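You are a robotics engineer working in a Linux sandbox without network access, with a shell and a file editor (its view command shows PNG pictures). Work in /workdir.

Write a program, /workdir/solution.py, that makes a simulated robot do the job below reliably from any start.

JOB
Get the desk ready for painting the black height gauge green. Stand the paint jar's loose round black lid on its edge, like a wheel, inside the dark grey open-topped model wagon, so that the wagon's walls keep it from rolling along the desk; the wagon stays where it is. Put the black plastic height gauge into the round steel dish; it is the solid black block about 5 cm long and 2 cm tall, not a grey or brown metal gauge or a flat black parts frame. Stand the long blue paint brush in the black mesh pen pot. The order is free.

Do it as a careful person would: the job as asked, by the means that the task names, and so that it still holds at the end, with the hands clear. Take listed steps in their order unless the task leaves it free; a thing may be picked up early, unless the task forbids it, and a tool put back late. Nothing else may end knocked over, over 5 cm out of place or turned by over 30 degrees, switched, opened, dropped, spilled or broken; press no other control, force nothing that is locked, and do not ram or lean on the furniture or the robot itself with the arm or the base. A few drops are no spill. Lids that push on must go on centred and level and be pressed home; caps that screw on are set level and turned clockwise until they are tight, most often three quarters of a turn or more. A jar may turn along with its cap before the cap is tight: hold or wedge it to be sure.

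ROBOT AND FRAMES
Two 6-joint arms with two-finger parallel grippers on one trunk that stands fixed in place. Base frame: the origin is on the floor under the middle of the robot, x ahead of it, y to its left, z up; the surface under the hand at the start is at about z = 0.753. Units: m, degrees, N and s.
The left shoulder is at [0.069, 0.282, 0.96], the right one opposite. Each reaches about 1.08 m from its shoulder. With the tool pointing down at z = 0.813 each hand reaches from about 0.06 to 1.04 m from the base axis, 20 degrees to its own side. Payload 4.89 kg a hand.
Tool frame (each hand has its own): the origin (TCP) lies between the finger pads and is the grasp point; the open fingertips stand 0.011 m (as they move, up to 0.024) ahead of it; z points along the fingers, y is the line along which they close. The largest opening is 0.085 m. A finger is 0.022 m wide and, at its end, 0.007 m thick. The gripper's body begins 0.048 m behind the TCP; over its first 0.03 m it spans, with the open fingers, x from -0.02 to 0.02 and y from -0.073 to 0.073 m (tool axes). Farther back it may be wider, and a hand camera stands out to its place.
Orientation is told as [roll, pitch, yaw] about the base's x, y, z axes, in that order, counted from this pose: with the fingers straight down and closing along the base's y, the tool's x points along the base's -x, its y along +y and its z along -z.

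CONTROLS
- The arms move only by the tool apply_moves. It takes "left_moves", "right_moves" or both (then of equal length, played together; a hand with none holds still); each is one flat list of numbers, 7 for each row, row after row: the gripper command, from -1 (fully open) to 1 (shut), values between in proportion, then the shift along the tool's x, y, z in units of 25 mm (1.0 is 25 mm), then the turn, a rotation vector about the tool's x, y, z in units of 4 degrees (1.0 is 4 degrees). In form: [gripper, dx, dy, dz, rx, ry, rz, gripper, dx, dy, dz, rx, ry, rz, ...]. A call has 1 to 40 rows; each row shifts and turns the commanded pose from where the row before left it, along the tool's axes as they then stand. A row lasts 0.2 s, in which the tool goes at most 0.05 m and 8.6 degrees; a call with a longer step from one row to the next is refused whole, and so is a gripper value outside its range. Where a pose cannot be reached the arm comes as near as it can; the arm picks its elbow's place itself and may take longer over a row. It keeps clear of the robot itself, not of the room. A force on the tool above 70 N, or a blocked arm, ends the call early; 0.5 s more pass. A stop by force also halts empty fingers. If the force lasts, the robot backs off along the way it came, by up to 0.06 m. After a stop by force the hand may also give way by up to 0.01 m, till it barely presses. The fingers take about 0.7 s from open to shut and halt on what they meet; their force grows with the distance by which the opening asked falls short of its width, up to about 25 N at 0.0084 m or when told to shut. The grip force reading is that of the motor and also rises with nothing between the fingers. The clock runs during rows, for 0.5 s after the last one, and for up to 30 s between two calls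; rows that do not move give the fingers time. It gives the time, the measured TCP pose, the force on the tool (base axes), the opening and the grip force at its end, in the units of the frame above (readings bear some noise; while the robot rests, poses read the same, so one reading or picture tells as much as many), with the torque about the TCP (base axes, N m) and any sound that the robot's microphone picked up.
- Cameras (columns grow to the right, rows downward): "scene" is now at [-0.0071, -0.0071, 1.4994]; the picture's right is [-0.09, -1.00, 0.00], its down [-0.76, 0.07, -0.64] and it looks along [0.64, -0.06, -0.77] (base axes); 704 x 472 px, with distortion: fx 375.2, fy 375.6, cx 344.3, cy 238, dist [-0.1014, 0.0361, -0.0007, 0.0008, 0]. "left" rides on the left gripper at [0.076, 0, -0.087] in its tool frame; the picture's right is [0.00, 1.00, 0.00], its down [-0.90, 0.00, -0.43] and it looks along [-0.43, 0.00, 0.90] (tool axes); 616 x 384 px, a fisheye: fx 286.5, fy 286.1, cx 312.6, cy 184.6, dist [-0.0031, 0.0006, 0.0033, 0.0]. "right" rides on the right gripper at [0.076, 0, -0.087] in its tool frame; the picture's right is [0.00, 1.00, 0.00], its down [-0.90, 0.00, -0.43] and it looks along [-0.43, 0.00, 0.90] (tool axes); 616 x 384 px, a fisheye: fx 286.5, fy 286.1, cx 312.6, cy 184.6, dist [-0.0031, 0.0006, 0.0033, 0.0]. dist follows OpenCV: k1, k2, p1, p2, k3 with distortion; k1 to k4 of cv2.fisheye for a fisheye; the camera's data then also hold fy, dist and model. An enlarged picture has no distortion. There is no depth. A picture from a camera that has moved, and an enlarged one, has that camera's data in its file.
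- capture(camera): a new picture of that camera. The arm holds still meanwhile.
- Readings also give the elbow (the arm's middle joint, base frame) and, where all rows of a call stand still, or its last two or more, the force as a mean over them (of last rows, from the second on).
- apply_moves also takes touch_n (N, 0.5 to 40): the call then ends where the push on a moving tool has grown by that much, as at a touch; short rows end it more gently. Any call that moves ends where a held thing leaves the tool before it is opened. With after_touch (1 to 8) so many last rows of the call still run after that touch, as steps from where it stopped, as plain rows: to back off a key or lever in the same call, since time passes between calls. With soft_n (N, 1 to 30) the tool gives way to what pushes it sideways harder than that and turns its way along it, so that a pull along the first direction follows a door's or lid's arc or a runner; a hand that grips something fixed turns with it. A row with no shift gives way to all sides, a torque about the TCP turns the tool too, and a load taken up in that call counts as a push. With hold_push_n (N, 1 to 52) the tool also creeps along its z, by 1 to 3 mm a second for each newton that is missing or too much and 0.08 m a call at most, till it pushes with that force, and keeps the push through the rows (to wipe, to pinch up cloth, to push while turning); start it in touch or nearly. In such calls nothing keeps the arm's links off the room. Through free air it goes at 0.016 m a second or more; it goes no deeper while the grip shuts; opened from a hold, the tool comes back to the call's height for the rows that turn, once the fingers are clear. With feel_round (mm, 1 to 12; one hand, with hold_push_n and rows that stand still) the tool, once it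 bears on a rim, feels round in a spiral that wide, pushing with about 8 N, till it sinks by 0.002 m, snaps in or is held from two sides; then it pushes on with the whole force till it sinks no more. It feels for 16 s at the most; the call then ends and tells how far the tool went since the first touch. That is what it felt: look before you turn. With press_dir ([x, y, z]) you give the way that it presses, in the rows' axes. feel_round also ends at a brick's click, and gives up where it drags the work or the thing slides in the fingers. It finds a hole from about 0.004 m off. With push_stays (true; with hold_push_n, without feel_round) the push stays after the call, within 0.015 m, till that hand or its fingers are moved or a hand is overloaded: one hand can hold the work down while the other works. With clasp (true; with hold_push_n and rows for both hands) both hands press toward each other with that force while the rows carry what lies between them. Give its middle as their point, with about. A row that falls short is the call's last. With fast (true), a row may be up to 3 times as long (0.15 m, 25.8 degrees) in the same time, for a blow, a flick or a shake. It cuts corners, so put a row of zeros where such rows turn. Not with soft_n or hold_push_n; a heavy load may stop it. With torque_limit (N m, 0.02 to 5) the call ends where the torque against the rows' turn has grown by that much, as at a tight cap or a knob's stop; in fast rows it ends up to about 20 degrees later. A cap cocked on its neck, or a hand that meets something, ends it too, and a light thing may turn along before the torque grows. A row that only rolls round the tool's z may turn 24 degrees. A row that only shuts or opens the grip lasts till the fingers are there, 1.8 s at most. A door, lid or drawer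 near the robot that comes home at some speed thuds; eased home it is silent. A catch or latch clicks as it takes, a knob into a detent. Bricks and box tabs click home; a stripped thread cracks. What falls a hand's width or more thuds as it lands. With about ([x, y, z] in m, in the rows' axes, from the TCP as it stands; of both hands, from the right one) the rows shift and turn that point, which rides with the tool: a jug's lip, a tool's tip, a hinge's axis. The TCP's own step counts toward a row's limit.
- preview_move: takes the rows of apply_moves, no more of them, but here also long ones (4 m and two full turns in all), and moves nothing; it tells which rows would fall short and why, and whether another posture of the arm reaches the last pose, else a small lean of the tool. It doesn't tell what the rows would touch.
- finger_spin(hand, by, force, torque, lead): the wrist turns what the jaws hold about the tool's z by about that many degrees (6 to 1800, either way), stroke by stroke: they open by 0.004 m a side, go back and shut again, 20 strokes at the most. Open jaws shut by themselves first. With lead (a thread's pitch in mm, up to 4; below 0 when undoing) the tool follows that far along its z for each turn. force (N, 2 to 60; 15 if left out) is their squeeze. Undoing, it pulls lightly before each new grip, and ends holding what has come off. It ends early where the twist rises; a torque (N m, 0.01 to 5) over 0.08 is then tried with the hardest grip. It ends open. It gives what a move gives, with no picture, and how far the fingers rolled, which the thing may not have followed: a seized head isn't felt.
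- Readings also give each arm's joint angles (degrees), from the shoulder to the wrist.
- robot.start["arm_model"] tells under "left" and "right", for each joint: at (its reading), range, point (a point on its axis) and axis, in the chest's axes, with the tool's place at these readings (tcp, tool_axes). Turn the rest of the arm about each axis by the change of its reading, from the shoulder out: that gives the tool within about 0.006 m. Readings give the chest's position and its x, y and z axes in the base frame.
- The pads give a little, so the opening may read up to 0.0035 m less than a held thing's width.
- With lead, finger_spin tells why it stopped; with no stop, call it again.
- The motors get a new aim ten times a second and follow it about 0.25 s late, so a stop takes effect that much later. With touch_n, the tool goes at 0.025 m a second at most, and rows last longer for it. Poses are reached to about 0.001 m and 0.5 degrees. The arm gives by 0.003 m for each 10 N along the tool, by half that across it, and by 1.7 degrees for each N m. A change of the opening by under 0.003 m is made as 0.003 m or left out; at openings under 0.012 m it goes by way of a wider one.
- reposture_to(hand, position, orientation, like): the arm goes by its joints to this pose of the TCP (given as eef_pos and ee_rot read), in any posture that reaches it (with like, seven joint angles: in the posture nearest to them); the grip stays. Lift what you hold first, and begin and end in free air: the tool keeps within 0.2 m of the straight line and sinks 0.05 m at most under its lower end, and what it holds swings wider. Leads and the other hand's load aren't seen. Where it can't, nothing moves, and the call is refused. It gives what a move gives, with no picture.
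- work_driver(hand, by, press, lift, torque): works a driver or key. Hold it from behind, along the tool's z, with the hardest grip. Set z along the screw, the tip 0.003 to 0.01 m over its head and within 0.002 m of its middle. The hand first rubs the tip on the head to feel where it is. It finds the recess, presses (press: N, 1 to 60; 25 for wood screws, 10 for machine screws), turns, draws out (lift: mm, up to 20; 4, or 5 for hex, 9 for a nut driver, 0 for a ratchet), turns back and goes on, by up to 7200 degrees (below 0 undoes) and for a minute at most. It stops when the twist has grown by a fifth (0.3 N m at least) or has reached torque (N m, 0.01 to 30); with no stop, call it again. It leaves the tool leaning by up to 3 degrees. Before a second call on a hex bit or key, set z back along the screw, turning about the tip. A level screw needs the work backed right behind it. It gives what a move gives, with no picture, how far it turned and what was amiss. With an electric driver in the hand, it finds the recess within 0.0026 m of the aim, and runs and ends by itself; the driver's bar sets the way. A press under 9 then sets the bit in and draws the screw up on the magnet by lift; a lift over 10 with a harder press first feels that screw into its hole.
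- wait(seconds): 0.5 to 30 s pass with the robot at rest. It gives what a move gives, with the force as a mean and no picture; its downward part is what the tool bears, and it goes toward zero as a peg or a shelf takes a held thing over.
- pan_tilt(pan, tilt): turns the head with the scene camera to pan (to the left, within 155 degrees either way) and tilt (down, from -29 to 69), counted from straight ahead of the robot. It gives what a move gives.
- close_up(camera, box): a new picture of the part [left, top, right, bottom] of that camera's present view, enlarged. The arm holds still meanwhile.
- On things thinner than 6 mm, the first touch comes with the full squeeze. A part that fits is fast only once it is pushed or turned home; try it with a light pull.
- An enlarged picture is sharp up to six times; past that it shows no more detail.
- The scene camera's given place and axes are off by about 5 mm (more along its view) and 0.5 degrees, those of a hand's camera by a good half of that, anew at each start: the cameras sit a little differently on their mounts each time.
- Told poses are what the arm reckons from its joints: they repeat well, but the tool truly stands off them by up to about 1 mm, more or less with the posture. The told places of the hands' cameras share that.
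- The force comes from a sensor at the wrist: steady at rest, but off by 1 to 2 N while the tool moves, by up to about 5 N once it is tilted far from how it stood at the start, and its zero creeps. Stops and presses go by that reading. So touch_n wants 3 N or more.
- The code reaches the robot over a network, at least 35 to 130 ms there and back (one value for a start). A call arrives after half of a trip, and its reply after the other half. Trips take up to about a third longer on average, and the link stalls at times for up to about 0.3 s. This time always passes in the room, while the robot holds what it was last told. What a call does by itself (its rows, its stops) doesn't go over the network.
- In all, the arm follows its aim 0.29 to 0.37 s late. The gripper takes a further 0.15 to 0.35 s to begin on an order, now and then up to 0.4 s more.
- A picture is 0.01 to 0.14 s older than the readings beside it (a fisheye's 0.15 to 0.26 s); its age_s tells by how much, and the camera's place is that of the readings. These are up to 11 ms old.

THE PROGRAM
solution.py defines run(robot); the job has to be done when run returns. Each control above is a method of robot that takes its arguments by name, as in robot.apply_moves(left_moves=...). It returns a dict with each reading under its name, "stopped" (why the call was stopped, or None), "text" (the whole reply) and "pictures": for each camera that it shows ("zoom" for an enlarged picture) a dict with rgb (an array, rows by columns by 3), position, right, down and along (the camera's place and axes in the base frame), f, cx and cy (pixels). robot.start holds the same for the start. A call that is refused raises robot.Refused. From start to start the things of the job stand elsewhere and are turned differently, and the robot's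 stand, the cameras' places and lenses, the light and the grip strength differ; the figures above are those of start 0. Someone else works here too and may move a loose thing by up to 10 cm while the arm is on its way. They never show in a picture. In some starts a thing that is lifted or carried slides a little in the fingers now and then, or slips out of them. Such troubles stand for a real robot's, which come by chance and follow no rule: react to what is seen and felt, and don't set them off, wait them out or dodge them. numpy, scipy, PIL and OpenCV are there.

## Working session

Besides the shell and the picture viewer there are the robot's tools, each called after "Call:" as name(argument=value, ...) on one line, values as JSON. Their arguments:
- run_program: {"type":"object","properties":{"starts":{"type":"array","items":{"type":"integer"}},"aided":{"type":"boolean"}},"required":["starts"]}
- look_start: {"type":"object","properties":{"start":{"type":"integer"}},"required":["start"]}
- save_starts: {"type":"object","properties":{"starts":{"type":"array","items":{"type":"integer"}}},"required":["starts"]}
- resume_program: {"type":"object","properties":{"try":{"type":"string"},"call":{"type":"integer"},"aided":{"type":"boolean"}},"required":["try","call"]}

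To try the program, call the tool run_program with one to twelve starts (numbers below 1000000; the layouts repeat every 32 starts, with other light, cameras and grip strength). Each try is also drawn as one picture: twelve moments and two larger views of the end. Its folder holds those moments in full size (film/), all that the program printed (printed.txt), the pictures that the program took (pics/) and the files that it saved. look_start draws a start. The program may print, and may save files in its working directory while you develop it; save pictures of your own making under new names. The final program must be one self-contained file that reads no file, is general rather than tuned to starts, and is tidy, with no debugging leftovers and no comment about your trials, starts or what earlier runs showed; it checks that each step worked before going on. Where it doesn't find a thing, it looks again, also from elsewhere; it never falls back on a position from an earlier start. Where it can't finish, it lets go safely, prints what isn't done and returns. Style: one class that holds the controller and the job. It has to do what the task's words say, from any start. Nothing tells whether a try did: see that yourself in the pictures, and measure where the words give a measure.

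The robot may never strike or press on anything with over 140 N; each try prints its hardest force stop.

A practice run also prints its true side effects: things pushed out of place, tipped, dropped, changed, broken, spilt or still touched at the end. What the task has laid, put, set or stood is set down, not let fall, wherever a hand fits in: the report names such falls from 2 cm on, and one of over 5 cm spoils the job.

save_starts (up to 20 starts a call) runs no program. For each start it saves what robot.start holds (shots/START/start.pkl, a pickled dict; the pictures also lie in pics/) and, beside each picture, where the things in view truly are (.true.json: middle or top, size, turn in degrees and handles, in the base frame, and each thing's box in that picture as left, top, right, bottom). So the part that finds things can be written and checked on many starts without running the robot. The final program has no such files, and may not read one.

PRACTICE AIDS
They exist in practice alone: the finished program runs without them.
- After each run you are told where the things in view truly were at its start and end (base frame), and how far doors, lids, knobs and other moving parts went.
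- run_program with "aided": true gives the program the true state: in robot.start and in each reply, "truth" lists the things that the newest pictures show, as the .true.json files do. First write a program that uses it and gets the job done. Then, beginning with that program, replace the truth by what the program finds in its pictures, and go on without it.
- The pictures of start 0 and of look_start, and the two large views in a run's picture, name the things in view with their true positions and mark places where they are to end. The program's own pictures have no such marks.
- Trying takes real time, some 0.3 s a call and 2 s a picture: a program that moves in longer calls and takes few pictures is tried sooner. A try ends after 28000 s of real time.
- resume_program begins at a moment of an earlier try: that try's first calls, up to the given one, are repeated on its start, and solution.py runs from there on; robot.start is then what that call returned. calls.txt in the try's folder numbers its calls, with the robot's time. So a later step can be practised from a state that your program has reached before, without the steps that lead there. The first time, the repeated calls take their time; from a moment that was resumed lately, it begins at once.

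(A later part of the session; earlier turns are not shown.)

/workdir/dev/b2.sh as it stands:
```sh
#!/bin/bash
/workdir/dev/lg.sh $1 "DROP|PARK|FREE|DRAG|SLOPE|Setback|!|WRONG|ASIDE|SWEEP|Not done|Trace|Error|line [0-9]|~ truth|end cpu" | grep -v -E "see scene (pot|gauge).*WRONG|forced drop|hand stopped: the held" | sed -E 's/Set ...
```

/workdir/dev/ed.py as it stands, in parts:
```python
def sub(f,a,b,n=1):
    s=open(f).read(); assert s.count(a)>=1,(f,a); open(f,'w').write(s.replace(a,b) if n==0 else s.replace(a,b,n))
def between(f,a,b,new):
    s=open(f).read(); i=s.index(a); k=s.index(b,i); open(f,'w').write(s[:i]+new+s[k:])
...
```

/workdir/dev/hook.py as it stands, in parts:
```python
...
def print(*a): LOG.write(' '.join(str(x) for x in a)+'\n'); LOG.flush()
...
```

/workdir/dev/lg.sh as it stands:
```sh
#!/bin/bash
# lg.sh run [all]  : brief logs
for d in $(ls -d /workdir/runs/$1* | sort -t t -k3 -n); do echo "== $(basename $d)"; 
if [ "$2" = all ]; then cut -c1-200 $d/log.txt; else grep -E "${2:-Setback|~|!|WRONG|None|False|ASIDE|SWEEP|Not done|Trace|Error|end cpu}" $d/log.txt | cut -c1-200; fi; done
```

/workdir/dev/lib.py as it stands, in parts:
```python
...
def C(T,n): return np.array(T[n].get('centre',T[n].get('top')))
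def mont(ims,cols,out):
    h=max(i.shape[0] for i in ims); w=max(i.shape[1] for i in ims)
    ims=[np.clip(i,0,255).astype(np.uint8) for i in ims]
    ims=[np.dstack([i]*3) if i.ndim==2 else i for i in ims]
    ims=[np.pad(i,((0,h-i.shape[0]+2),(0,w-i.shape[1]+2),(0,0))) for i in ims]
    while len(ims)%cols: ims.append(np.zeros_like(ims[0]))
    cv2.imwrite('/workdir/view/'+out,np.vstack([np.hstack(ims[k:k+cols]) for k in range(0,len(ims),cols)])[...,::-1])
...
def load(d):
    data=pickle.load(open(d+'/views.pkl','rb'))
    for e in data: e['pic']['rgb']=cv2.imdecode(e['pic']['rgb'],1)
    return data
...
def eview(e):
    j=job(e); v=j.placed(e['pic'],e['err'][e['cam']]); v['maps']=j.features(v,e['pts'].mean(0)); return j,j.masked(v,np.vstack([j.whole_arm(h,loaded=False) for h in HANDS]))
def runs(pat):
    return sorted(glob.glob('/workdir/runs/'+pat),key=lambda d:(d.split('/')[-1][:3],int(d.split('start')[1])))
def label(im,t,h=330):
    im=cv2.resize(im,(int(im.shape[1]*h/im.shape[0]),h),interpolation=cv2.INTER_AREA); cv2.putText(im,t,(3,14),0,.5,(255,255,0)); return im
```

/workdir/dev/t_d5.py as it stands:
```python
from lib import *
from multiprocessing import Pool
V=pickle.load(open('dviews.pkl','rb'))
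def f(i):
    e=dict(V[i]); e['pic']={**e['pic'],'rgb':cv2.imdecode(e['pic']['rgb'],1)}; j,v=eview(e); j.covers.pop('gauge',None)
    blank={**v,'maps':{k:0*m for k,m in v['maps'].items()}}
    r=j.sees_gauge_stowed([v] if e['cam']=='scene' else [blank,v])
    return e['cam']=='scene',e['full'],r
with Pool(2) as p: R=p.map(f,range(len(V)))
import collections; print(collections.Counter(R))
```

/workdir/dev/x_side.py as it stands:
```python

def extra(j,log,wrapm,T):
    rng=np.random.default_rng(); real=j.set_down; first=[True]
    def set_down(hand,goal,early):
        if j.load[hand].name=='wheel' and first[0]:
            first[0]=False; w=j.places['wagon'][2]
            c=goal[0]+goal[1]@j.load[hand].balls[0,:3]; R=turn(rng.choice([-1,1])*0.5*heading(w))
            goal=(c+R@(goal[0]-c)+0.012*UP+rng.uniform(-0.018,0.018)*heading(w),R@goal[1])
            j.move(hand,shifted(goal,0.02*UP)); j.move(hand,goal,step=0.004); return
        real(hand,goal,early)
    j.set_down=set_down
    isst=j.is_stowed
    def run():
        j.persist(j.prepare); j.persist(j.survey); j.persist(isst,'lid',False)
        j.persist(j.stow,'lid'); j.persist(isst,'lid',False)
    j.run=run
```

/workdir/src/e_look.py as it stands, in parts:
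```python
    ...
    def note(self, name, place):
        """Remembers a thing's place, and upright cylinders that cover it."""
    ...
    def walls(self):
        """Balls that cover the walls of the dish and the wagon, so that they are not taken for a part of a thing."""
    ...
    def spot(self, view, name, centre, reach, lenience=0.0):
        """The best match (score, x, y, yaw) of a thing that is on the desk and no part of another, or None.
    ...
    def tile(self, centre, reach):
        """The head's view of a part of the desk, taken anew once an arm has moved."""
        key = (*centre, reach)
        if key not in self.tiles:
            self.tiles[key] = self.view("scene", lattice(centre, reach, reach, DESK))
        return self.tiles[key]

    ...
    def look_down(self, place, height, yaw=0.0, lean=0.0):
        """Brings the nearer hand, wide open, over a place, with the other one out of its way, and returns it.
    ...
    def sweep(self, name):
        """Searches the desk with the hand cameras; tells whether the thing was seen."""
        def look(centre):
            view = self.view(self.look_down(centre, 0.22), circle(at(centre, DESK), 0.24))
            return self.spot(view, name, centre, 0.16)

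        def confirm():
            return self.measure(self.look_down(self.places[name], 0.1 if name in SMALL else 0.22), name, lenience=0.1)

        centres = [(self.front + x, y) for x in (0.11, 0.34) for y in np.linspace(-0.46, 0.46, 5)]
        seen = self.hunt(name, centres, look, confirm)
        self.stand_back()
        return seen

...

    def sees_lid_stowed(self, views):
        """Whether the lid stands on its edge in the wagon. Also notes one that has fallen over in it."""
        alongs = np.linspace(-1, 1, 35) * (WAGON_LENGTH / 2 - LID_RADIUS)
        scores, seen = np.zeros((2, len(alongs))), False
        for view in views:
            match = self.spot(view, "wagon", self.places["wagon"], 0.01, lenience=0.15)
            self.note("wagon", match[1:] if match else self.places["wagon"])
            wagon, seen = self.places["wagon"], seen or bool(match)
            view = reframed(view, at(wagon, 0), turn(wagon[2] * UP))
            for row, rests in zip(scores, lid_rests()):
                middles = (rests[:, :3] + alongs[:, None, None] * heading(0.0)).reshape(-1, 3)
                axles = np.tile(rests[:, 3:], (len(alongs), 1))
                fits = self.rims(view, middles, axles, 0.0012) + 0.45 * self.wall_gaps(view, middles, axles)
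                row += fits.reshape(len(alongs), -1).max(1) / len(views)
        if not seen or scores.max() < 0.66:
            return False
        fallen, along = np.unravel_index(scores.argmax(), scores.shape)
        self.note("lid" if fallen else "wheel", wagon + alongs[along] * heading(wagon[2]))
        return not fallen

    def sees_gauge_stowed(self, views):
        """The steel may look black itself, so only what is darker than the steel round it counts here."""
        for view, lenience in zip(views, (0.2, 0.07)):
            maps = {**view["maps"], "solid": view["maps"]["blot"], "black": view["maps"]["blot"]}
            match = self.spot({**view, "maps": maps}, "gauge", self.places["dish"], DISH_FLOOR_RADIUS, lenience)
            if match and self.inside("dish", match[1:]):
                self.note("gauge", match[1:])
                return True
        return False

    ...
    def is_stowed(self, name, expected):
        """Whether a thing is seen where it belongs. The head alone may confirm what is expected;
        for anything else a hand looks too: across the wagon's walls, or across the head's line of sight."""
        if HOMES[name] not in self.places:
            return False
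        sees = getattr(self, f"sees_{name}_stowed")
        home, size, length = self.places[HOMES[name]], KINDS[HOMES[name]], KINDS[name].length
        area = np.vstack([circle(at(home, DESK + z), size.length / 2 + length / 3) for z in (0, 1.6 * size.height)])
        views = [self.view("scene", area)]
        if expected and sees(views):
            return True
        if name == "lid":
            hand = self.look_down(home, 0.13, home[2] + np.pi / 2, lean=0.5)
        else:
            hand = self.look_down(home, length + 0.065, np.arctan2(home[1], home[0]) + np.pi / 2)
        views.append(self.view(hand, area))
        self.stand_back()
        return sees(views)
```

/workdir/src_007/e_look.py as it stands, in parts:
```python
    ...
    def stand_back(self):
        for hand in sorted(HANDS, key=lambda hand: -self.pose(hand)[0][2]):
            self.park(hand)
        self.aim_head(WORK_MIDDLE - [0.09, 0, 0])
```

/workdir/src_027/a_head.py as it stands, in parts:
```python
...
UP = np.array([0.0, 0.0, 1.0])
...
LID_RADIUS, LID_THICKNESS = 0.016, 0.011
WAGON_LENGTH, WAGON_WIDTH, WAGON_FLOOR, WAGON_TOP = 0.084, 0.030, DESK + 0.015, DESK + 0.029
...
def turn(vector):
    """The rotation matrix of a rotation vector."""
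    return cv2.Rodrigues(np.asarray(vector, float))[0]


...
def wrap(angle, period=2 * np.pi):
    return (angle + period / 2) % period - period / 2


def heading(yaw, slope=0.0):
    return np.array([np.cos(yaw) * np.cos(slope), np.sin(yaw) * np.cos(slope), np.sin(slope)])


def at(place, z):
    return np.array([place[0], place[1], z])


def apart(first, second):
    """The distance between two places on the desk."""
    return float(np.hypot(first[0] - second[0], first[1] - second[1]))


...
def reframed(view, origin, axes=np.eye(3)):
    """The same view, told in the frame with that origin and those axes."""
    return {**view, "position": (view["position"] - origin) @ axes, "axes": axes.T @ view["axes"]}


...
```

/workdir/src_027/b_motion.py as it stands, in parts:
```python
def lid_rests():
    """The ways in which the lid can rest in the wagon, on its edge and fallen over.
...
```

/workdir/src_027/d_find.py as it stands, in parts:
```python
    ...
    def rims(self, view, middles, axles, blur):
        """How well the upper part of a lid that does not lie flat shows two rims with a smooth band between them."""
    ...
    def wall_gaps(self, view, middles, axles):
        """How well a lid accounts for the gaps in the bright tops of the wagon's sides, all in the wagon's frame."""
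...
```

```bash
cd /workdir/dev; ./b2.sh 030; grep -h -E "check lid|cal " ../runs/030*/log.txt | cut -c1-150; cat > t_k5.py <<'EOF'
from lib import *
alongs=np.linspace(-1,1,35)*(WAGON_LENGTH/2-LID_RADIUS); R=lid_rests(); ims=[]
for d in runs(sys.argv[1]+'_start*'):
    data=load(d)
    for i,e in enumerate(data):
        if 'is_stowed' not in e['stack'] or e['cam']=='scene' or apart(e['pts'].mean(0),e['places']['wagon'])>0.01: continue
        t=e['truth']['green paint lid']; out=[]
        for x in (data[i-1],e):
            j,v=eview(x); m=j.spot(v,'wagon',x['places']['wagon'],0.01,lenience=0.15); w=np.array(m[1:]) if m else x['places']['wagon']
            v=reframed(v,at(w,0),turn(w[2]*UP)); row=[]
            for rests in R:
                mid=(rests[:,:3]+alongs[:,None,None]*heading(0.)).reshape(-1,3); ax=np.tile(rests[:,3:],(35,1))
                r,g=j.rims(v,mid,ax,0.0012),j.wall_gaps(v,mid,ax); k=(r+.45*g).argmax(); row.append('%.2f(%.2f %+.2f)'%(r[k]+.45*g[k],r[k],g[k]))
            out.append(' '.join(row)+' w %s'%(m and '%.2f %.0fmm'%(m[0],1e3*apart(w,C(x['truth'],'open wagon floor')))))
        print(d[-8:],t['centre'][2],t['tilt'],'|',' | '.join(out))
        ims.append(label(e['pic']['rgb'],'%s %.3f %d'%(d[-8:],t['centre'][2],t['tilt']),260))
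mont(ims[:20],5,'s.png')
EOF
python3 t_k5.py 030
```

```text
== 030_start29
the lid has not stayed in the wagon.
[120] FREE [ 0.608 -0.009  1.465] [0.614, -0.009, 0.781]
[128] ASIDE right
[178] end cpu 26 [([0.609, -0.014, 0.781], 90), ([0.76, -0.143, 0.763], 0), ([0.466, 0.209, 0.755], 0)]
== 030_start47
   ~ truth 130 put_in>release>move green paint lid [0.459, 0.003, 0.782] -> [0.461, 0.003, 0.778] 62.0 149
the lid has not stayed in the wagon.
[170] FREE [0.459 0.005 0.945] [0.461, 0.003, 0.778]
[178] ASIDE left
[236] end cpu 41 [([0.458, 0.002, 0.781], 90), ([0.791, -0.179, 0.763], 0), ([0.615, 0.343, 0.755], 0)]
== 030_start55
[107] end cpu 15 [([0.456, 0.087, 0.781], 90), ([0.682, 0.001, 0.763], 0), ([0.539, 0.473, 0.755], 0)]
== 030_start70
[106] end cpu 14 [([0.554, 0.019, 0.781], 90), ([0.686, -0.135, 0.763], 0), ([0.439, 0.121, 0.755], 0)]
== 030_start76
[108] end cpu 14 [([0.447, 0.16, 0.781], 90), ([0.731, -0.013, 0.763], 0), ([0.482, 0.466, 0.755], 0)]
== 030_start82
   ~ truth 96 put_in>release>move green paint lid [0.573, 0.082, 0.781] -> [0.568, 0.081, 0.779] -24.0 145
the lid has not stayed in the wagon.
[122] FREE [0.573 0.086 1.718] [0.568, 0.081, 0.779]
   ~ truth 128 free_lid>take>grip green paint lid [0.568, 0.081, 0.779] -> [0.567, 0.085, 0.779] -22.0 146
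[130] ASIDE left
[185] end cpu 22 [([0.574, 0.074, 0.781], 90), ([0.769, -0.202, 0.763], 0), ([0.444, 0.104, 0.755], 0)]
== 030_start214
[106] end cpu 16 [([0.616, 0.093, 0.781], 90), ([0.709, -0.185, 0.763], 0), ([0.44, 0.218, 0.755], 0)]
== 030_start218
[44] see scene brush 0.63 (0.432 0.316 77) err -3.8 -34.2 -3 WRONG
[111] end cpu 16 [([0.638, 0.169, 0.781], 90), ([0.826, -0.245, 0.763], 0), ([0.436, 0.35, 0.755], 0)]
[33 37s] cal [ 0.72 -0.02  0.75] front 0.372 {'left': [0.5, 0.5, -3.4, 0.2, 3.7, 0.8], 'right': [-2.0, 1.0, -0.6, 0.8, -3.7, -1.6], 'scene': [2.3, 0.3
[51 53s] check lid 2 False [0.382, 0.05, 0.755] 0
[99 118s] check lid 1 True [0.616, 0.093, 0.781] 90
[106 128s] check lid 2 True [0.616, 0.093, 0.781] 90
[34 40s] cal [ 0.78 -0.11  0.75] front 0.418 {'left': [-1.3, 0.9, -2.6, -0.7, -4.7, -0.3], 'right': [0.5, 2.3, 1.7, -0.4, 0.9, 2.0], 'scene': [3.8, 2.
[54 56s] check lid 2 False [0.432, -0.05, 0.755] 0
[104 120s] check lid 1 True [0.638, 0.169, 0.781] 90
[111 131s] check lid 2 True [0.638, 0.169, 0.781] 90
[33 39s] cal [ 0.75 -0.06  0.75] front 0.400 {'left': [-2.3, -0.3, -1.9, 5.1, -2.8, 7.7], 'right': [-1.6, -3.9, -1.7, -4.2, 1.1, -6.8], 'scene': [2.5,
[48 53s] check lid 2 False [0.432, 0.0, 0.755] 0
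[97 119s] check lid 1 False [0.614, -0.009, 0.781] 90
[103 129s] check lid 2 False [0.614, -0.009, 0.781] 90
[120 144s] check lid 2 False [0.614, -0.009, 0.781] 90
[166 226s] check lid 1 False [0.609, -0.014, 0.781] 90
[172 236s] check lid 2 True [0.609, -0.014, 0.781] 90
[178 245s] check lid 2 True [0.609, -0.014, 0.781] 90
[34 36s] cal [ 0.7  -0.08  0.75] front 0.354 {'left': [1.3, -2.1, 3.7, -4.5, -0.9, -1.8], 'right': [2.0, 0.6, 3.6, -1.7, 0.5, 0.7], 'scene': [-1.3, -1
[65 56s] check lid 2 False [0.382, 0.0, 0.755] 0
[133 128s] check lid 1 False [0.461, 0.003, 0.778] 149
[139 137s] check lid 2 False [0.461, 0.003, 0.778] 149
[170 157s] check lid 2 False [0.461, 0.003, 0.778] 149
[229 253s] check lid 1 True [0.458, 0.002, 0.781] 90
[236 263s] check lid 2 True [0.458, 0.002, 0.781] 90
[34 38s] cal [ 0.71 -0.09  0.75] front 0.362 {'left': [-2.2, 0.0, 0.0, 2.2, 4.3, 5.6], 'right': [2.0, -1.1, -0.6, 3.9, -2.3, -2.4], 'scene': [-0.2, 0.
[51 52s] check lid 2 False [0.382, 0.05, 0.755] 0
[100 118s] check lid 1 True [0.456, 0.087, 0.781] 90
[107 128s] check lid 2 True [0.456, 0.087, 0.781] 90
[36 42s] cal [ 0.7  -0.06  0.75] front 0.372 {'left': [2.7, 1.9, -2.0, 3.5, 0.6, -0.1], 'right': [-4.1, -2.1, -1.1, -5.8, -3.0, -0.6], 'scene': [-0.2,
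[52 56s] check lid 2 False [0.382, 0.0, 0.755] 0
[99 122s] check lid 1 True [0.554, 0.019, 0.781] 90
[106 132s] check lid 2 True [0.554, 0.019, 0.781] 90
[36 41s] cal [ 0.76 -0.11  0.75] front 0.424 {'left': [0.6, -1.5, -1.5, -0.4, 4.0, -0.8], 'right': [0.1, -0.7, 4.4, -1.8, -2.1, -1.0], 'scene': [-2.5,
[53 54s] check lid 2 False [0.432, 0.05, 0.755] 0
[101 116s] check lid 1 True [0.447, 0.16, 0.781] 90
[108 125s] check lid 2 True [0.447, 0.16, 0.781] 90
[36 39s] cal [ 0.7  -0.08  0.75] front 0.366 {'left': [0.9, -0.9, 0.6, 1.6, 0.5, -1.5], 'right': [-2.5, -2.5, -0.8, 3.9, -0.8, 2.9], 'scene': [1.1, -0
[52 53s] check lid 2 False [0.382, 0.0, 0.755] 0
[99 115s] check lid 1 False [0.568, 0.081, 0.779] 145
[105 125s] check lid 2 False [0.568, 0.081, 0.779] 145
[122 138s] check lid 2 False [0.568, 0.081, 0.779] 145
[178 238s] check lid 1 True [0.574, 0.074, 0.781] 90
[185 248s] check lid 2 True [0.574, 0.074, 0.781] 90
_start29 0.755 0 | 0.55(0.55 +0.00) 0.84(0.84 +0.00) w 0.93 2mm | 0.24(0.61 -0.81) 0.46(0.46 +0.00) w 0.74 0mm
_start29 0.781 90 | 0.85(0.84 +0.02) 0.90(0.92 -0.04) w 0.81 1mm | 1.28(0.92 +0.80) 1.31(0.91 +0.89) w 0.69 0mm
_start29 0.781 90 | 0.87(0.86 +0.02) 0.94(0.95 -0.02) w 0.82 1mm | 1.29(0.92 +0.81) 1.31(0.90 +0.91) w 0.70 1mm
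_start29 0.781 90 | 0.92(0.84 +0.16) 0.92(0.90 +0.04) w 0.87 1mm | 1.20(0.91 +0.65) 1.06(0.76 +0.65) w 0.65 3mm
_start29 0.781 90 | 0.91(0.85 +0.13) 0.91(0.91 +0.01) w 0.87 1mm | 1.21(0.92 +0.65) 1.10(0.78 +0.71) w 0.69 0mm
_start47 0.755 0 | 0.47(0.47 +0.00) 0.27(0.61 -0.75) w 0.95 2mm | 0.15(0.55 -0.88) 0.38(0.38 +0.00) w 0.93 1mm
_start47 0.778 149 | 0.59(0.45 +0.31) 1.05(0.96 +0.20) w 0.86 2mm | 1.06(0.72 +0.75) 1.34(1.00 +0.75) w None
_start47 0.778 149 | 0.62(0.48 +0.31) 1.10(0.95 +0.32) w 0.90 2mm | 1.09(0.77 +0.70) 1.34(1.00 +0.76) w 0.69 1mm
_start47 0.781 90 | 0.71(0.66 +0.12) 0.48(0.68 -0.44) w 0.92 1mm | 1.24(0.95 +0.64) 1.13(0.84 +0.64) w 0.82 1mm
_start55 0.755 0 | 0.48(0.48 +0.00) 0.31(0.62 -0.69) w 0.95 0mm | 0.17(0.56 -0.88) 0.42(0.42 +0.00) w 0.93 1mm
_start55 0.781 90 | 0.80(0.80 +0.00) 0.36(0.67 -0.69) w 0.94 1mm | 0.94(0.95 -0.01) 0.72(0.75 -0.07) w 0.86 1mm
_start70 0.755 0 | 0.53(0.53 +0.00) 0.21(0.21 +0.00) w 0.92 1mm | 0.26(0.66 -0.88) 0.29(0.71 -0.94) w 0.92 0mm
_start70 0.781 90 | 1.07(0.77 +0.66) 1.00(0.75 +0.54) w 0.88 1mm | 1.20(0.96 +0.55) 1.14(0.89 +0.55) w 0.75 0mm
_start76 0.755 0 | 0.71(0.71 +0.00) 0.10(0.41 -0.69) w 0.95 2mm | 0.18(0.57 -0.88) 0.23(0.23 +0.00) w 0.93 1mm
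_start76 0.781 90 | 0.83(0.83 +0.00) 0.31(0.48 -0.36) w 0.94 2mm | 0.81(0.93 -0.26) 0.60(0.60 +0.00) w 0.86 2mm
_start82 0.755 0 | 0.54(0.54 +0.00) 0.37(0.37 +0.00) w 0.91 2mm | 0.15(0.57 -0.94) 0.30(0.30 +0.00) w 0.72 2mm
_start82 0.779 145 | 0.57(0.42 +0.31) 0.99(0.75 +0.55) w 0.90 2mm | 0.31(0.50 -0.44) 0.97(0.71 +0.56) w 0.64 1mm
_start82 0.779 145 | 0.59(0.45 +0.31) 1.00(0.84 +0.34) w 0.90 2mm | 0.33(0.51 -0.40) 0.94(0.63 +0.69) w 0.65 2mm
_start82 0.781 90 | 1.18(0.84 +0.75) 1.14(0.83 +0.69) w 0.88 3mm | 1.17(0.88 +0.66) 1.12(0.83 +0.65) w 0.62 2mm
start214 0.755 0 | 0.62(0.62 +0.00) 0.35(0.35 +0.00) w 0.86 2mm | 0.09(0.51 -0.94) 0.28(0.28 +0.00) w 0.93 2mm
start214 0.781 90 | 0.75(0.75 +0.00) 0.63(0.63 +0.00) w 0.87 2mm | 0.70(0.85 -0.34) 0.61(0.61 +0.00) w 0.86 2mm
start218 0.755 0 | 0.51(0.51 +0.00) 0.23(0.49 -0.56) w 0.76 3mm | 0.16(0.55 -0.88) 0.23(0.23 +0.00) w 0.95 3mm
start218 0.781 90 | 1.12(0.83 +0.66) 0.77(0.44 +0.73) w 0.70 0mm | 1.30(0.92 +0.85) 1.31(0.93 +0.85) w 0.82 1mm
```

View /workdir/view/s.png

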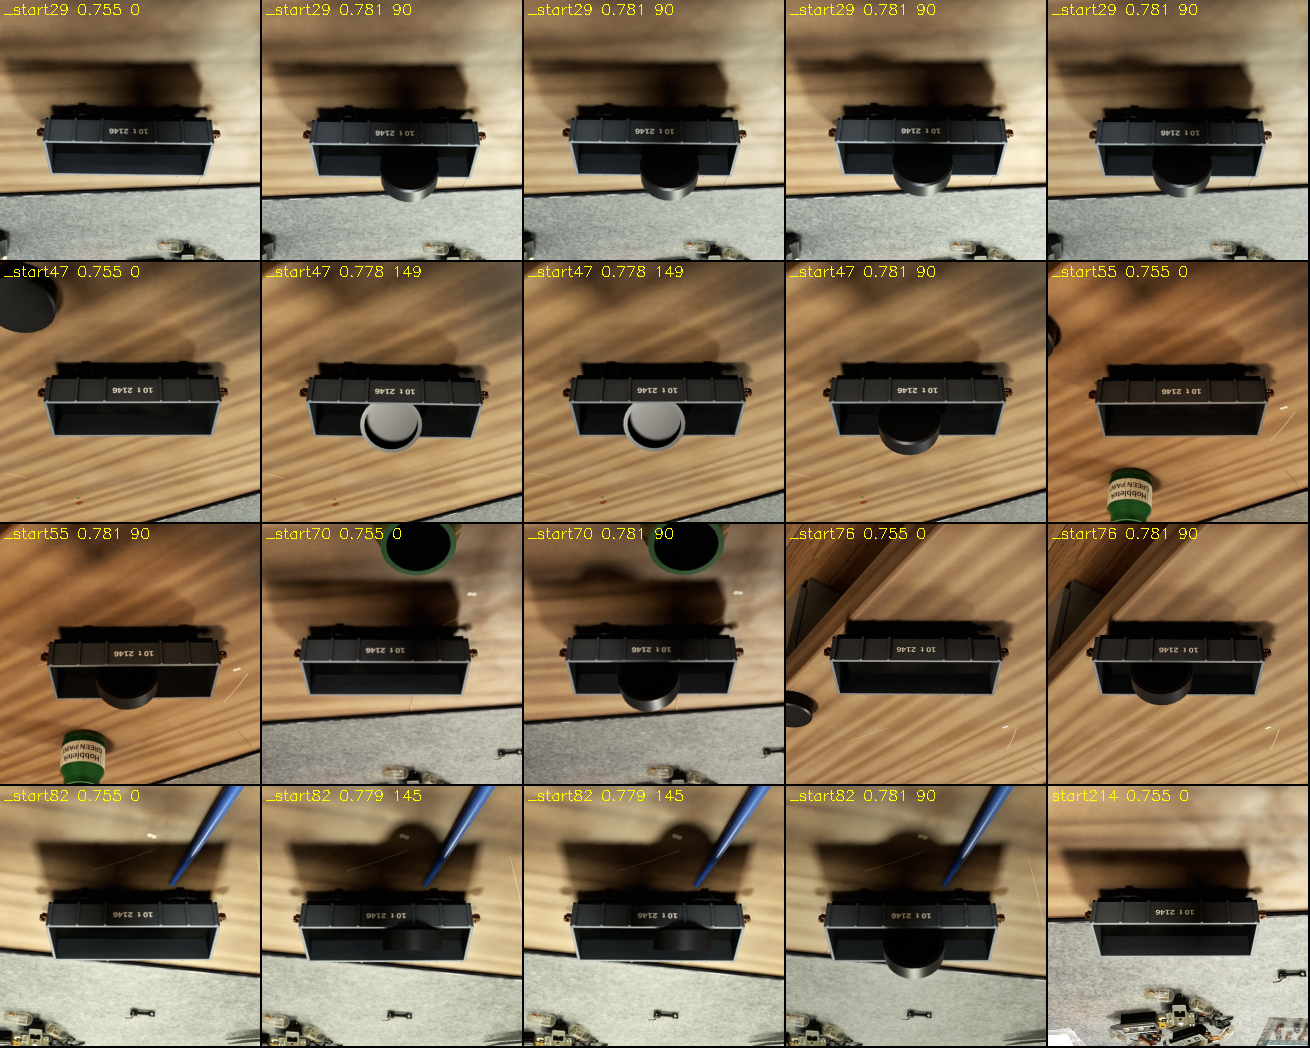

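```bash
cd /workdir; cat > /tmp/e2.py <<'EOF'
exec(open('/workdir/dev/ed.py').read())
between(E,'    def sees_lid_stowed(','    def sees_gauge_stowed(','''    def rest_scores(self, view, rests, alongs):
        """How well a lid in the best of these rests fits a view, for each place along the wagon."""
        middles = (rests[:, :3] + alongs[:, None, None] * heading(0.0)).reshape(-1, 3)
        axles = np.tile(rests[:, 3:], (len(alongs), 1))
        fits = self.rims(view, middles, axles, 0.0012) + 0.45 * self.wall_gaps(view, middles, axles)
        return fits.reshape(len(alongs), -1).max(1)

    def sees_lid_stowed(self, views):
        """Whether the lid stands on its edge in the wagon. Also notes one that has fallen over in it.
        The view that looks flattest across the walls tells whether it is there at all."""
        alongs = np.linspace(-1, 1, 35) * (WAGON_LENGTH / 2 - LID_RADIUS)
        wagon, scores, slants, seen = self.places["wagon"], [], [], False
        for view in views:
            match = self.spot(view, "wagon", wagon, 0.01, lenience=0.15)
            if match:
                wagon, seen = np.array([*match[1:3], wagon[2] + wrap(match[3] - wagon[2], np.pi)]), True
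            view = reframed(view, at(wagon, 0), turn(wagon[2] * UP))
            scores.append([self.rest_scores(view, rests, alongs) for rests in lid_rests()])
            slants.append(abs(view["position"][1]) / (view["position"][2] - WAGON_TOP))
        self.note("wagon", wagon)
        if not seen or np.max(scores[np.argmax(slants)]) < 0.6:
            return False
        fallen, along = divmod(np.sum(scores, 0).argmax(), len(alongs))
        self.note("lid" if fallen else "wheel", wagon + alongs[along] * heading(wagon[2]))
        return not fallen

''')
sub(E,'''        for anything else a hand looks too: across the wagon's walls, or across the head's line of sight."""''','''        for anything else a hand looks too, across the head's line of sight and across the wagon's walls."""''')
between(E,'''        if name == "lid":
            hand = self.look_down(home, 0.13''','''        self.stand_back()
        return sees(views)''','''        if name == "lid":
            views.append(self.view(self.look_down(home, 0.13, home[2] + np.pi / 2, lean=0.5), area))
        views.append(self.view(self.look_down(home, length + 0.065, np.arctan2(home[1], home[0]) + np.pi / 2), area))
''')
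EOF
python3 /tmp/e2.py; sed -i 's/\*0.5\*heading(w))/*0.72*heading(w))/; s/0.012\*UP+rng/0.014*UP+rng/' dev/x_side.py; tail -22 src/e_look.py; ./build.sh "dev/hook.py dev/x_side.py"; cd dev; python3 t_d5.py | tail -30
```

```text
            return False
        end, bearing = np.unravel_index(scores.argmax(), scores.shape)
        foot = ends[end, 0] + 0.015 * UP
        self.covers["brush"] = beads(foot, foot + BRUSH_LENGTH * ways[end, bearing], 0.015)
        return True

    def is_stowed(self, name, expected):
        """Whether a thing is seen where it belongs. The head alone may confirm what is expected;
        for anything else a hand looks too, across the head's line of sight and across the wagon's walls."""
        if HOMES[name] not in self.places:
            return False
        sees = getattr(self, f"sees_{name}_stowed")
        home, size, length = self.places[HOMES[name]], KINDS[HOMES[name]], KINDS[name].length
        area = np.vstack([circle(at(home, DESK + z), size.length / 2 + length / 3) for z in (0, 1.6 * size.height)])
        views = [self.view("scene", area)]
        if expected and sees(views):
            return True
        if name == "lid":
            views.append(self.view(self.look_down(home, 0.13, home[2] + np.pi / 2, lean=0.5), area))
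        views.append(self.view(self.look_down(home, length + 0.065, np.arctan2(home[1], home[0]) + np.pi / 2), area))
        self.stand_back()
        return sees(views)
 1607 10289 89538 solution.py
Counter({(True, True, True): 76, (True, False, False): 65, (False, False, False): 29, (False, True, True): 22, (True, True, False): 1})
```

Call:
run_program(starts=[29,214,70,76,216,218,217,41], aided=true)

```text
start 29: the program ran to its end; ended at 298 s after 205 calls; force stops 0; side effects: none; picture: runs/031_start29/film.png
truly, at the start (base frame, m): green paint lid middle [0.432, 0.0, 0.755], turned -90.0 degrees; open wagon floor top [0.607, -0.016, 0.765], turned 84.0 degrees; black height gauge middle [0.76, -0.143, 0.763], turned -17.0 degrees; dish top [0.549, -0.269, 0.764], turned -81.0 degrees; art brush middle [0.466, 0.209, 0.755], turned 112.0 degrees; pen pot middle [0.622, 0.415, 0.799], turned -151.0 degrees; tweezers middle [0.753, 0.234, 0.757], turned -58.0 degrees; tweezers leg middle [0.755, 0.239, 0.757], turned to -0.0 degrees (shut 0.0, open 5.0); steel parts dish middle [0.549, -0.269, 0.771], turned -81.0 degrees; green paint jar middle [0.485, -0.106, 0.77], turned -105.0 degrees; open wagon middle [0.607, -0.016, 0.767], turned 84.0 degrees
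truly, at the end (base frame, m): green paint lid middle [0.609, -0.02, 0.781], turned -96.0 degrees; open wagon floor top [0.607, -0.017, 0.765], turned 84.0 degrees; black height gauge middle [0.76, -0.143, 0.763], turned -17.0 degrees; dish top [0.549, -0.269, 0.764], turned -81.0 degrees; art brush middle [0.466, 0.209, 0.755], turned 112.0 degrees; pen pot middle [0.622, 0.415, 0.799], turned -151.0 degrees
truly, parts that move: tweezers leg turns from 0 (shut) to 5 (open) degrees: -0 at the start, -0 to -0 on the way, -0 at the end; open wagon axle turns from 0 (shut) to 360 (open) degrees: 0 at the start, 0 to 0.3 on the way, 0.3 at the end; open wagon axle turns from 0 (shut) to 360 (open) degrees: 0 at the start, -4.3 to 0.3 on the way, -4.3 at the end; open wagon axle turns from 0 (shut) to 360 (open) degrees: -4.3 at the start, -4.3 to -4.3 on the way, -4.3 at the end

start 214: the program ran to its end; ended at 375 s after 276 calls; force stops 0; side effects: none; picture: runs/031_start214/film.png
truly, at the start (base frame, m): green paint lid middle [0.382, 0.05, 0.755], turned -90.0 degrees; open wagon floor top [0.622, 0.073, 0.765], turned -92.0 degrees; black height gauge middle [0.709, -0.185, 0.763], turned -127.0 degrees; dish top [0.556, -0.318, 0.764], turned 62.0 degrees; art brush middle [0.44, 0.218, 0.755], turned -20.0 degrees; pen pot middle [0.447, 0.446, 0.799], turned 53.0 degrees; steel parts dish middle [0.556, -0.318, 0.771], turned 62.0 degrees; green paint jar middle [0.491, 0.009, 0.77], turned 29.0 degrees; desk lamp head middle [0.966, 0.229, 1.17], turned to -0.0 degrees (shut -25.0, open 50.0); tweezers middle [0.703, 0.284, 0.757], turned -58.0 degrees; open wagon middle [0.622, 0.073, 0.767], turned -92.0 degrees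; tweezers leg middle [0.705, 0.289, 0.757], turned to -0.0 degrees (shut 0.0, open 5.0); model shunter middle [0.71, -0.485, 0.794], turned -90.0 degrees
truly, at the end (base frame, m): green paint lid middle [0.623, 0.072, 0.781], turned 88.0 degrees; open wagon floor top [0.622, 0.073, 0.765], turned -92.0 degrees; black height gauge middle [0.709, -0.185, 0.763], turned -127.0 degrees; dish top [0.556, -0.318, 0.764], turned 62.0 degrees; art brush middle [0.44, 0.218, 0.755], turned -20.0 degrees; pen pot middle [0.447, 0.446, 0.799], turned 53.0 degrees
truly, parts that move: desk lamp head turns from -25 (shut) to 50 (open) degrees: -0 at the start, -0 to -0 on the way, -0 at the end; tweezers leg turns from 0 (shut) to 5 (open) degrees: -0 at the start, -0 to -0 on the way, -0 at the end; open wagon axle turns from 0 (shut) to 360 (open) degrees: -0 at the start, -1.8 to -0 on the way, -1.7 at the end; open wagon axle turns from 0 (shut) to 360 (open) degrees: -0 at the start, -1.5 to -0 on the way, -1.3 at the end; keyboard forward arrow key slides from 0 (shut) to 4 (open) mm: -0 at the start, -0 to -0 on the way, -0 at the end; keyboard down arrow key slides from 0 (shut) to 4 (open) mm: -0 at the start, -0 to -0 on the way, -0 at the end; keyboard back arrow key slides from 0 (shut) to 4 (open) mm: -0 at the start, -0 to -0 on the way, -0 at the end; keyboard second ctrl key slides from 0 (shut) to 4 (open) mm: -0 at the start, -0 to -0 on the way, -0 at the end

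start 70: the program ran to its end; ended at 147 s after 112 calls; force stops 0; side effects: none; picture: runs/031_start70/film.png
truly, at the start (base frame, m): green paint lid middle [0.382, 0.0, 0.755], turned -90.0 degrees; open wagon floor top [0.554, 0.02, 0.765], turned 83.0 degrees; black height gauge middle [0.686, -0.135, 0.763], turned 149.0 degrees; dish top [0.455, -0.469, 0.764], turned 95.0 degrees; art brush middle [0.439, 0.121, 0.755], turned -4.0 degrees; pen pot middle [0.54, 0.461, 0.799], turned -139.0 degrees; steel parts dish middle [0.455, -0.469, 0.771], turned 95.0 degrees; model shunter middle [0.71, -0.535, 0.794], turned -90.0 degrees; green paint jar middle [0.46, 0.045, 0.77], turned -134.0 degrees; tweezers middle [0.703, 0.234, 0.757], turned -58.0 degrees; tweezers leg middle [0.705, 0.239, 0.757], turned to -0.0 degrees (shut 0.0, open 5.0)
truly, at the end (base frame, m): green paint lid middle [0.55, 0.011, 0.781], turned 83.0 degrees; open wagon floor top [0.554, 0.02, 0.765], turned 83.0 degrees; black height gauge middle [0.686, -0.135, 0.763], turned 149.0 degrees; dish top [0.455, -0.469, 0.764], turned 95.0 degrees; art brush middle [0.439, 0.121, 0.755], turned -4.0 degrees; pen pot middle [0.54, 0.461, 0.799], turned -139.0 degrees; steel parts dish middle [0.455, -0.469, 0.771], turned 95.0 degrees
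truly, parts that move: tweezers leg turns from 0 (shut) to 5 (open) degrees: -0 at the start, -0 to -0 on the way, -0 at the end; open wagon axle turns from 0 (shut) to 360 (open) degrees: -0 at the start, -0.1 to -0 on the way, -0.1 at the end; open wagon axle turns from 0 (shut) to 360 (open) degrees: -0 at the start, -0.1 to -0 on the way, -0.1 at the end

start 76: the program ran to its end; ended at 263 s after 200 calls; force stops 0; side effects: none; picture: runs/031_start76/film.png
truly, at the start (base frame, m): green paint lid middle [0.432, 0.05, 0.755], turned -90.0 degrees; open wagon floor top [0.458, 0.16, 0.765], turned -143.0 degrees; black height gauge middle [0.731, -0.013, 0.763], turned -135.0 degrees; dish top [0.535, -0.454, 0.764], turned -161.0 degrees; art brush middle [0.482, 0.466, 0.755], turned -152.0 degrees; pen pot middle [0.61, 0.39, 0.799], turned -109.0 degrees; rubber stamp middle [0.635, 0.69, 0.788], turned -90.0 degrees; small screwdriver middle [0.79, 0.605, 0.754], turned 28.0 degrees; tweezers middle [0.753, 0.284, 0.757], turned -58.0 degrees; tweezers leg middle [0.755, 0.289, 0.757], turned to -0.0 degrees (shut 0.0, open 5.0); cross screwdriver middle [0.87, 0.46, 0.765], turned -4.0 degrees; green paint jar middle [0.613, -0.218, 0.77], turned 41.0 degrees; open wagon middle [0.458, 0.16, 0.767], turned -143.0 degrees
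truly, at the end (base frame, m): green paint lid middle [0.457, 0.159, 0.781], turned -142.0 degrees; open wagon floor top [0.458, 0.16, 0.765], turned -142.0 degrees; black height gauge middle [0.731, -0.013, 0.763], turned -135.0 degrees; dish top [0.535, -0.454, 0.764], turned -161.0 degrees; art brush middle [0.482, 0.466, 0.755], turned -152.0 degrees; pen pot middle [0.61, 0.39, 0.799], turned -109.0 degrees
truly, parts that move: tweezers leg turns from 0 (shut) to 5 (open) degrees: -0 at the start, -0 to -0 on the way, -0 at the end; keyboard fn key slides from 0 (shut) to 4 (open) mm: -0 at the start, -0 to -0 on the way, -0 at the end; open wagon axle turns from 0 (shut) to 360 (open) degrees: -0 at the start, -0.3 to 4.9 on the way, 4.9 at the end; open wagon axle turns from 0 (shut) to 360 (open) degrees: -0 at the start, -0.3 to -0 on the way, -0.3 at the end; open wagon axle turns from 0 (shut) to 360 (open) degrees: 3.9 at the start, 3.9 to 3.9 on the way, 3.9 at the end

start 216: the program ran to its end; ended at 138 s after 110 calls; force stops 0; side effects: none; picture: runs/031_start216/film.png
truly, at the start (base frame, m): green paint lid middle [0.382, 0.0, 0.755], turned -90.0 degrees; open wagon floor top [0.442, -0.108, 0.765], turned -120.0 degrees; black height gauge middle [0.743, -0.152, 0.763], turned -57.0 degrees; dish top [0.51, -0.42, 0.764], turned -99.0 degrees; art brush middle [0.439, 0.146, 0.755], turned 6.0 degrees; pen pot middle [0.592, 0.534, 0.799], turned 78.0 degrees; green paint jar middle [0.446, -0.278, 0.77], turned 84.0 degrees; tweezers middle [0.703, 0.234, 0.757], turned -58.0 degrees; steel parts dish middle [0.51, -0.42, 0.771], turned -99.0 degrees; sprue offcut middle [0.497, -0.426, 0.765],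 turned -64.0 degrees; tweezers leg middle [0.705, 0.239, 0.757], turned to -0.0 degrees (shut 0.0, open 5.0); model shunter middle [0.71, -0.535, 0.794], turned -90.0 degrees; open wagon middle [0.442, -0.108, 0.767], turned -120.0 degrees
truly, at the end (base frame, m): green paint lid middle [0.456, -0.098, 0.781], turned -120.0 degrees; open wagon floor top [0.442, -0.108, 0.765], turned -120.0 degrees; black height gauge middle [0.743, -0.152, 0.763], turned -57.0 degrees; dish top [0.51, -0.42, 0.764], turned -99.0 degrees; art brush middle [0.439, 0.146, 0.755], turned 6.0 degrees; pen pot middle [0.592, 0.534, 0.799], turned 78.0 degrees; sprue offcut middle [0.497, -0.426, 0.765], turned -64.0 degrees; steel parts dish middle [0.51, -0.42, 0.771], turned -99.0 degrees
truly, parts that move: tweezers leg turns from 0 (shut) to 5 (open) degrees: -0 at the start, -0 to -0 on the way, -0 at the end; open wagon axle turns from 0 (shut) to 360 (open) degrees: -0 at the start, -0 to 0.1 on the way, 0.1 at the end; open wagon axle turns from 0 (shut) to 360 (open) degrees: -0 at the start, -0 to 0.1 on the way, 0.1 at the end

start 218: the program ran to its end; ended at 143 s after 117 calls; force stops 0; side effects: none; picture: runs/031_start218/film.png
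truly, at the start (base frame, m): green paint lid middle [0.432, -0.05, 0.755], turned -90.0 degrees; open wagon floor top [0.612, 0.167, 0.765], turned 169.0 degrees; black height gauge middle [0.826, -0.245, 0.763], turned -46.0 degrees; dish top [0.519, -0.25, 0.764], turned 134.0 degrees; art brush middle [0.436, 0.35, 0.755], turned 80.0 degrees; pen pot middle [0.47, 0.131, 0.799], turned -11.0 degrees; open wagon middle [0.612, 0.167, 0.767], turned 169.0 degrees; tweezers middle [0.753, 0.184, 0.757], turned -58.0 degrees; tweezers leg middle [0.755, 0.189, 0.757], turned to -0.0 degrees (shut 0.0, open 5.0); sprue offcut middle [0.522, -0.236, 0.765], turned 169.0 degrees; sprue offcut middle [0.517, -0.266, 0.765], turned 154.0 degrees; steel parts dish middle [0.519, -0.25, 0.771], turned 134.0 degrees; green paint jar middle [0.534, -0.089, 0.77], turned -85.0 degrees; cross screwdriver middle [0.87, 0.36, 0.765], turned -4.0 degrees; scratched height gauge middle [0.795, -0.031, 0.759], turned 180.0 degrees; desk lamp head middle [1.016, 0.129, 1.17], turned to -0.0 degrees (shut -25.0, open 50.0)
truly, at the end (base frame, m): green paint lid middle [0.607, 0.173, 0.781], turned -12.0 degrees; open wagon floor top [0.612, 0.167, 0.765], turned 169.0 degrees; black height gauge middle [0.826, -0.245, 0.763], turned -46.0 degrees; dish top [0.519, -0.25, 0.764], turned 134.0 degrees; art brush middle [0.436, 0.35, 0.755], turned 80.0 degrees; pen pot middle [0.47, 0.131, 0.799], turned -11.0 degrees
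truly, parts that move: tweezers leg turns from 0 (shut) to 5 (open) degrees: -0 at the start, -0 to -0 on the way, -0 at the end; desk lamp head turns from -25 (shut) to 50 (open) degrees: -0 at the start, -0 to -0 on the way, -0 at the end; open wagon axle turns from 0 (shut) to 360 (open) degrees: -0 at the start, -0 to -0 on the way, -0 at the end; open wagon axle turns from 0 (shut) to 360 (open) degrees: -0 at the start, -0 to -0 on the way, -0 at the end

start 217: the program ran to its end; ended at 160 s after 120 calls; force stops 0; side effects: none; picture: runs/031_start217/film.png
truly, at the start (base frame, m): green paint lid middle [0.332, 0.0, 0.755], turned -90.0 degrees; open wagon floor top [0.543, 0.183, 0.765], turned -49.0 degrees; black height gauge middle [0.624, -0.118, 0.763], turned -171.0 degrees; dish top [0.385, -0.503, 0.764], turned -86.0 degrees; art brush middle [0.384, 0.166, 0.755], turned 27.0 degrees; pen pot middle [0.503, 0.324, 0.799], turned 162.0 degrees; open wagon middle [0.543, 0.183, 0.767], turned -49.0 degrees; green paint jar middle [0.498, -0.147, 0.77], turned -105.0 degrees; desk lamp head middle [0.916, 0.179, 1.17], turned to -0.0 degrees (shut -25.0, open 50.0); tweezers middle [0.653, 0.234, 0.757], turned -58.0 degrees; tweezers leg middle [0.655, 0.239, 0.757], turned to -0.0 degrees (shut 0.0, open 5.0)
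truly, at the end (base frame, m): green paint lid middle [0.56, 0.166, 0.781], turned 133.0 degrees; open wagon floor top [0.543, 0.183, 0.765], turned -49.0 degrees; black height gauge middle [0.624, -0.118, 0.763], turned -171.0 degrees; dish top [0.385, -0.503, 0.764], turned -86.0 degrees; art brush middle [0.384, 0.166, 0.755], turned 27.0 degrees; pen pot middle [0.503, 0.324, 0.799], turned 162.0 degrees
truly, parts that move: desk lamp head turns from -25 (shut) to 50 (open) degrees: -0 at the start, -0 to -0 on the way, -0 at the end; tweezers leg turns from 0 (shut) to 5 (open) degrees: -0 at the start, -0 to -0 on the way, -0 at the end; open wagon axle turns from 0 (shut) to 360 (open) degrees: -0 at the start, -0 to 0.8 on the way, 0.8 at the end; open wagon axle turns from 0 (shut) to 360 (open) degrees: -0 at the start, -0 to 0.8 on the way, 0.8 at the end

start 41: the program ran to its end; ended at 143 s after 114 calls; force stops 0; side effects: none; picture: runs/031_start41/film.png
truly, at the start (base frame, m): green paint lid middle [0.382, 0.0, 0.755], turned -90.0 degrees; open wagon floor top [0.489, 0.135, 0.765], turned -56.0 degrees; black height gauge middle [0.741, -0.146, 0.763], turned -27.0 degrees; dish top [0.499, -0.442, 0.764], turned 145.0 degrees; art brush middle [0.444, 0.378, 0.755], turned 4.0 degrees; pen pot middle [0.617, 0.422, 0.799], turned 83.0 degrees; tweezers middle [0.703, 0.234, 0.757], turned -58.0 degrees; tweezers leg middle [0.705, 0.239, 0.757], turned to -0.0 degrees (shut 0.0, open 5.0); green paint jar middle [0.602, -0.091, 0.77], turned 60.0 degrees; open wagon middle [0.489, 0.135, 0.767], turned -56.0 degrees; small screwdriver middle [0.74, 0.555, 0.754], turned 28.0 degrees; rubber stamp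 middle [0.585, 0.64, 0.788], turned -90.0 degrees; cross screwdriver middle [0.82, 0.41, 0.765], turned -4.0 degrees; steel parts dish middle [0.499, -0.442, 0.771], turned 145.0 degrees
truly, at the end (base frame, m): green paint lid middle [0.486, 0.152, 0.781], turned -55.0 degrees; open wagon floor top [0.489, 0.135, 0.765], turned -56.0 degrees; black height gauge middle [0.741, -0.146, 0.763], turned -27.0 degrees; dish top [0.499, -0.442, 0.764], turned 145.0 degrees; art brush middle [0.444, 0.378, 0.755], turned 4.0 degrees; pen pot middle [0.617, 0.422, 0.799], turned 83.0 degrees; steel parts dish middle [0.499, -0.442, 0.771], turned 145.0 degrees
truly, parts that move: tweezers leg turns from 0 (shut) to 5 (open) degrees: -0 at the start, -0 to -0 on the way, -0 at the end; open wagon axle turns from 0 (shut) to 360 (open) degrees: -0 at the start, -0.3 to -0 on the way, -0.3 at the end; open wagon axle turns from 0 (shut) to 360 (open) degrees: -0 at the start, -0.3 to -0 on the way, -0.3 at the end
```

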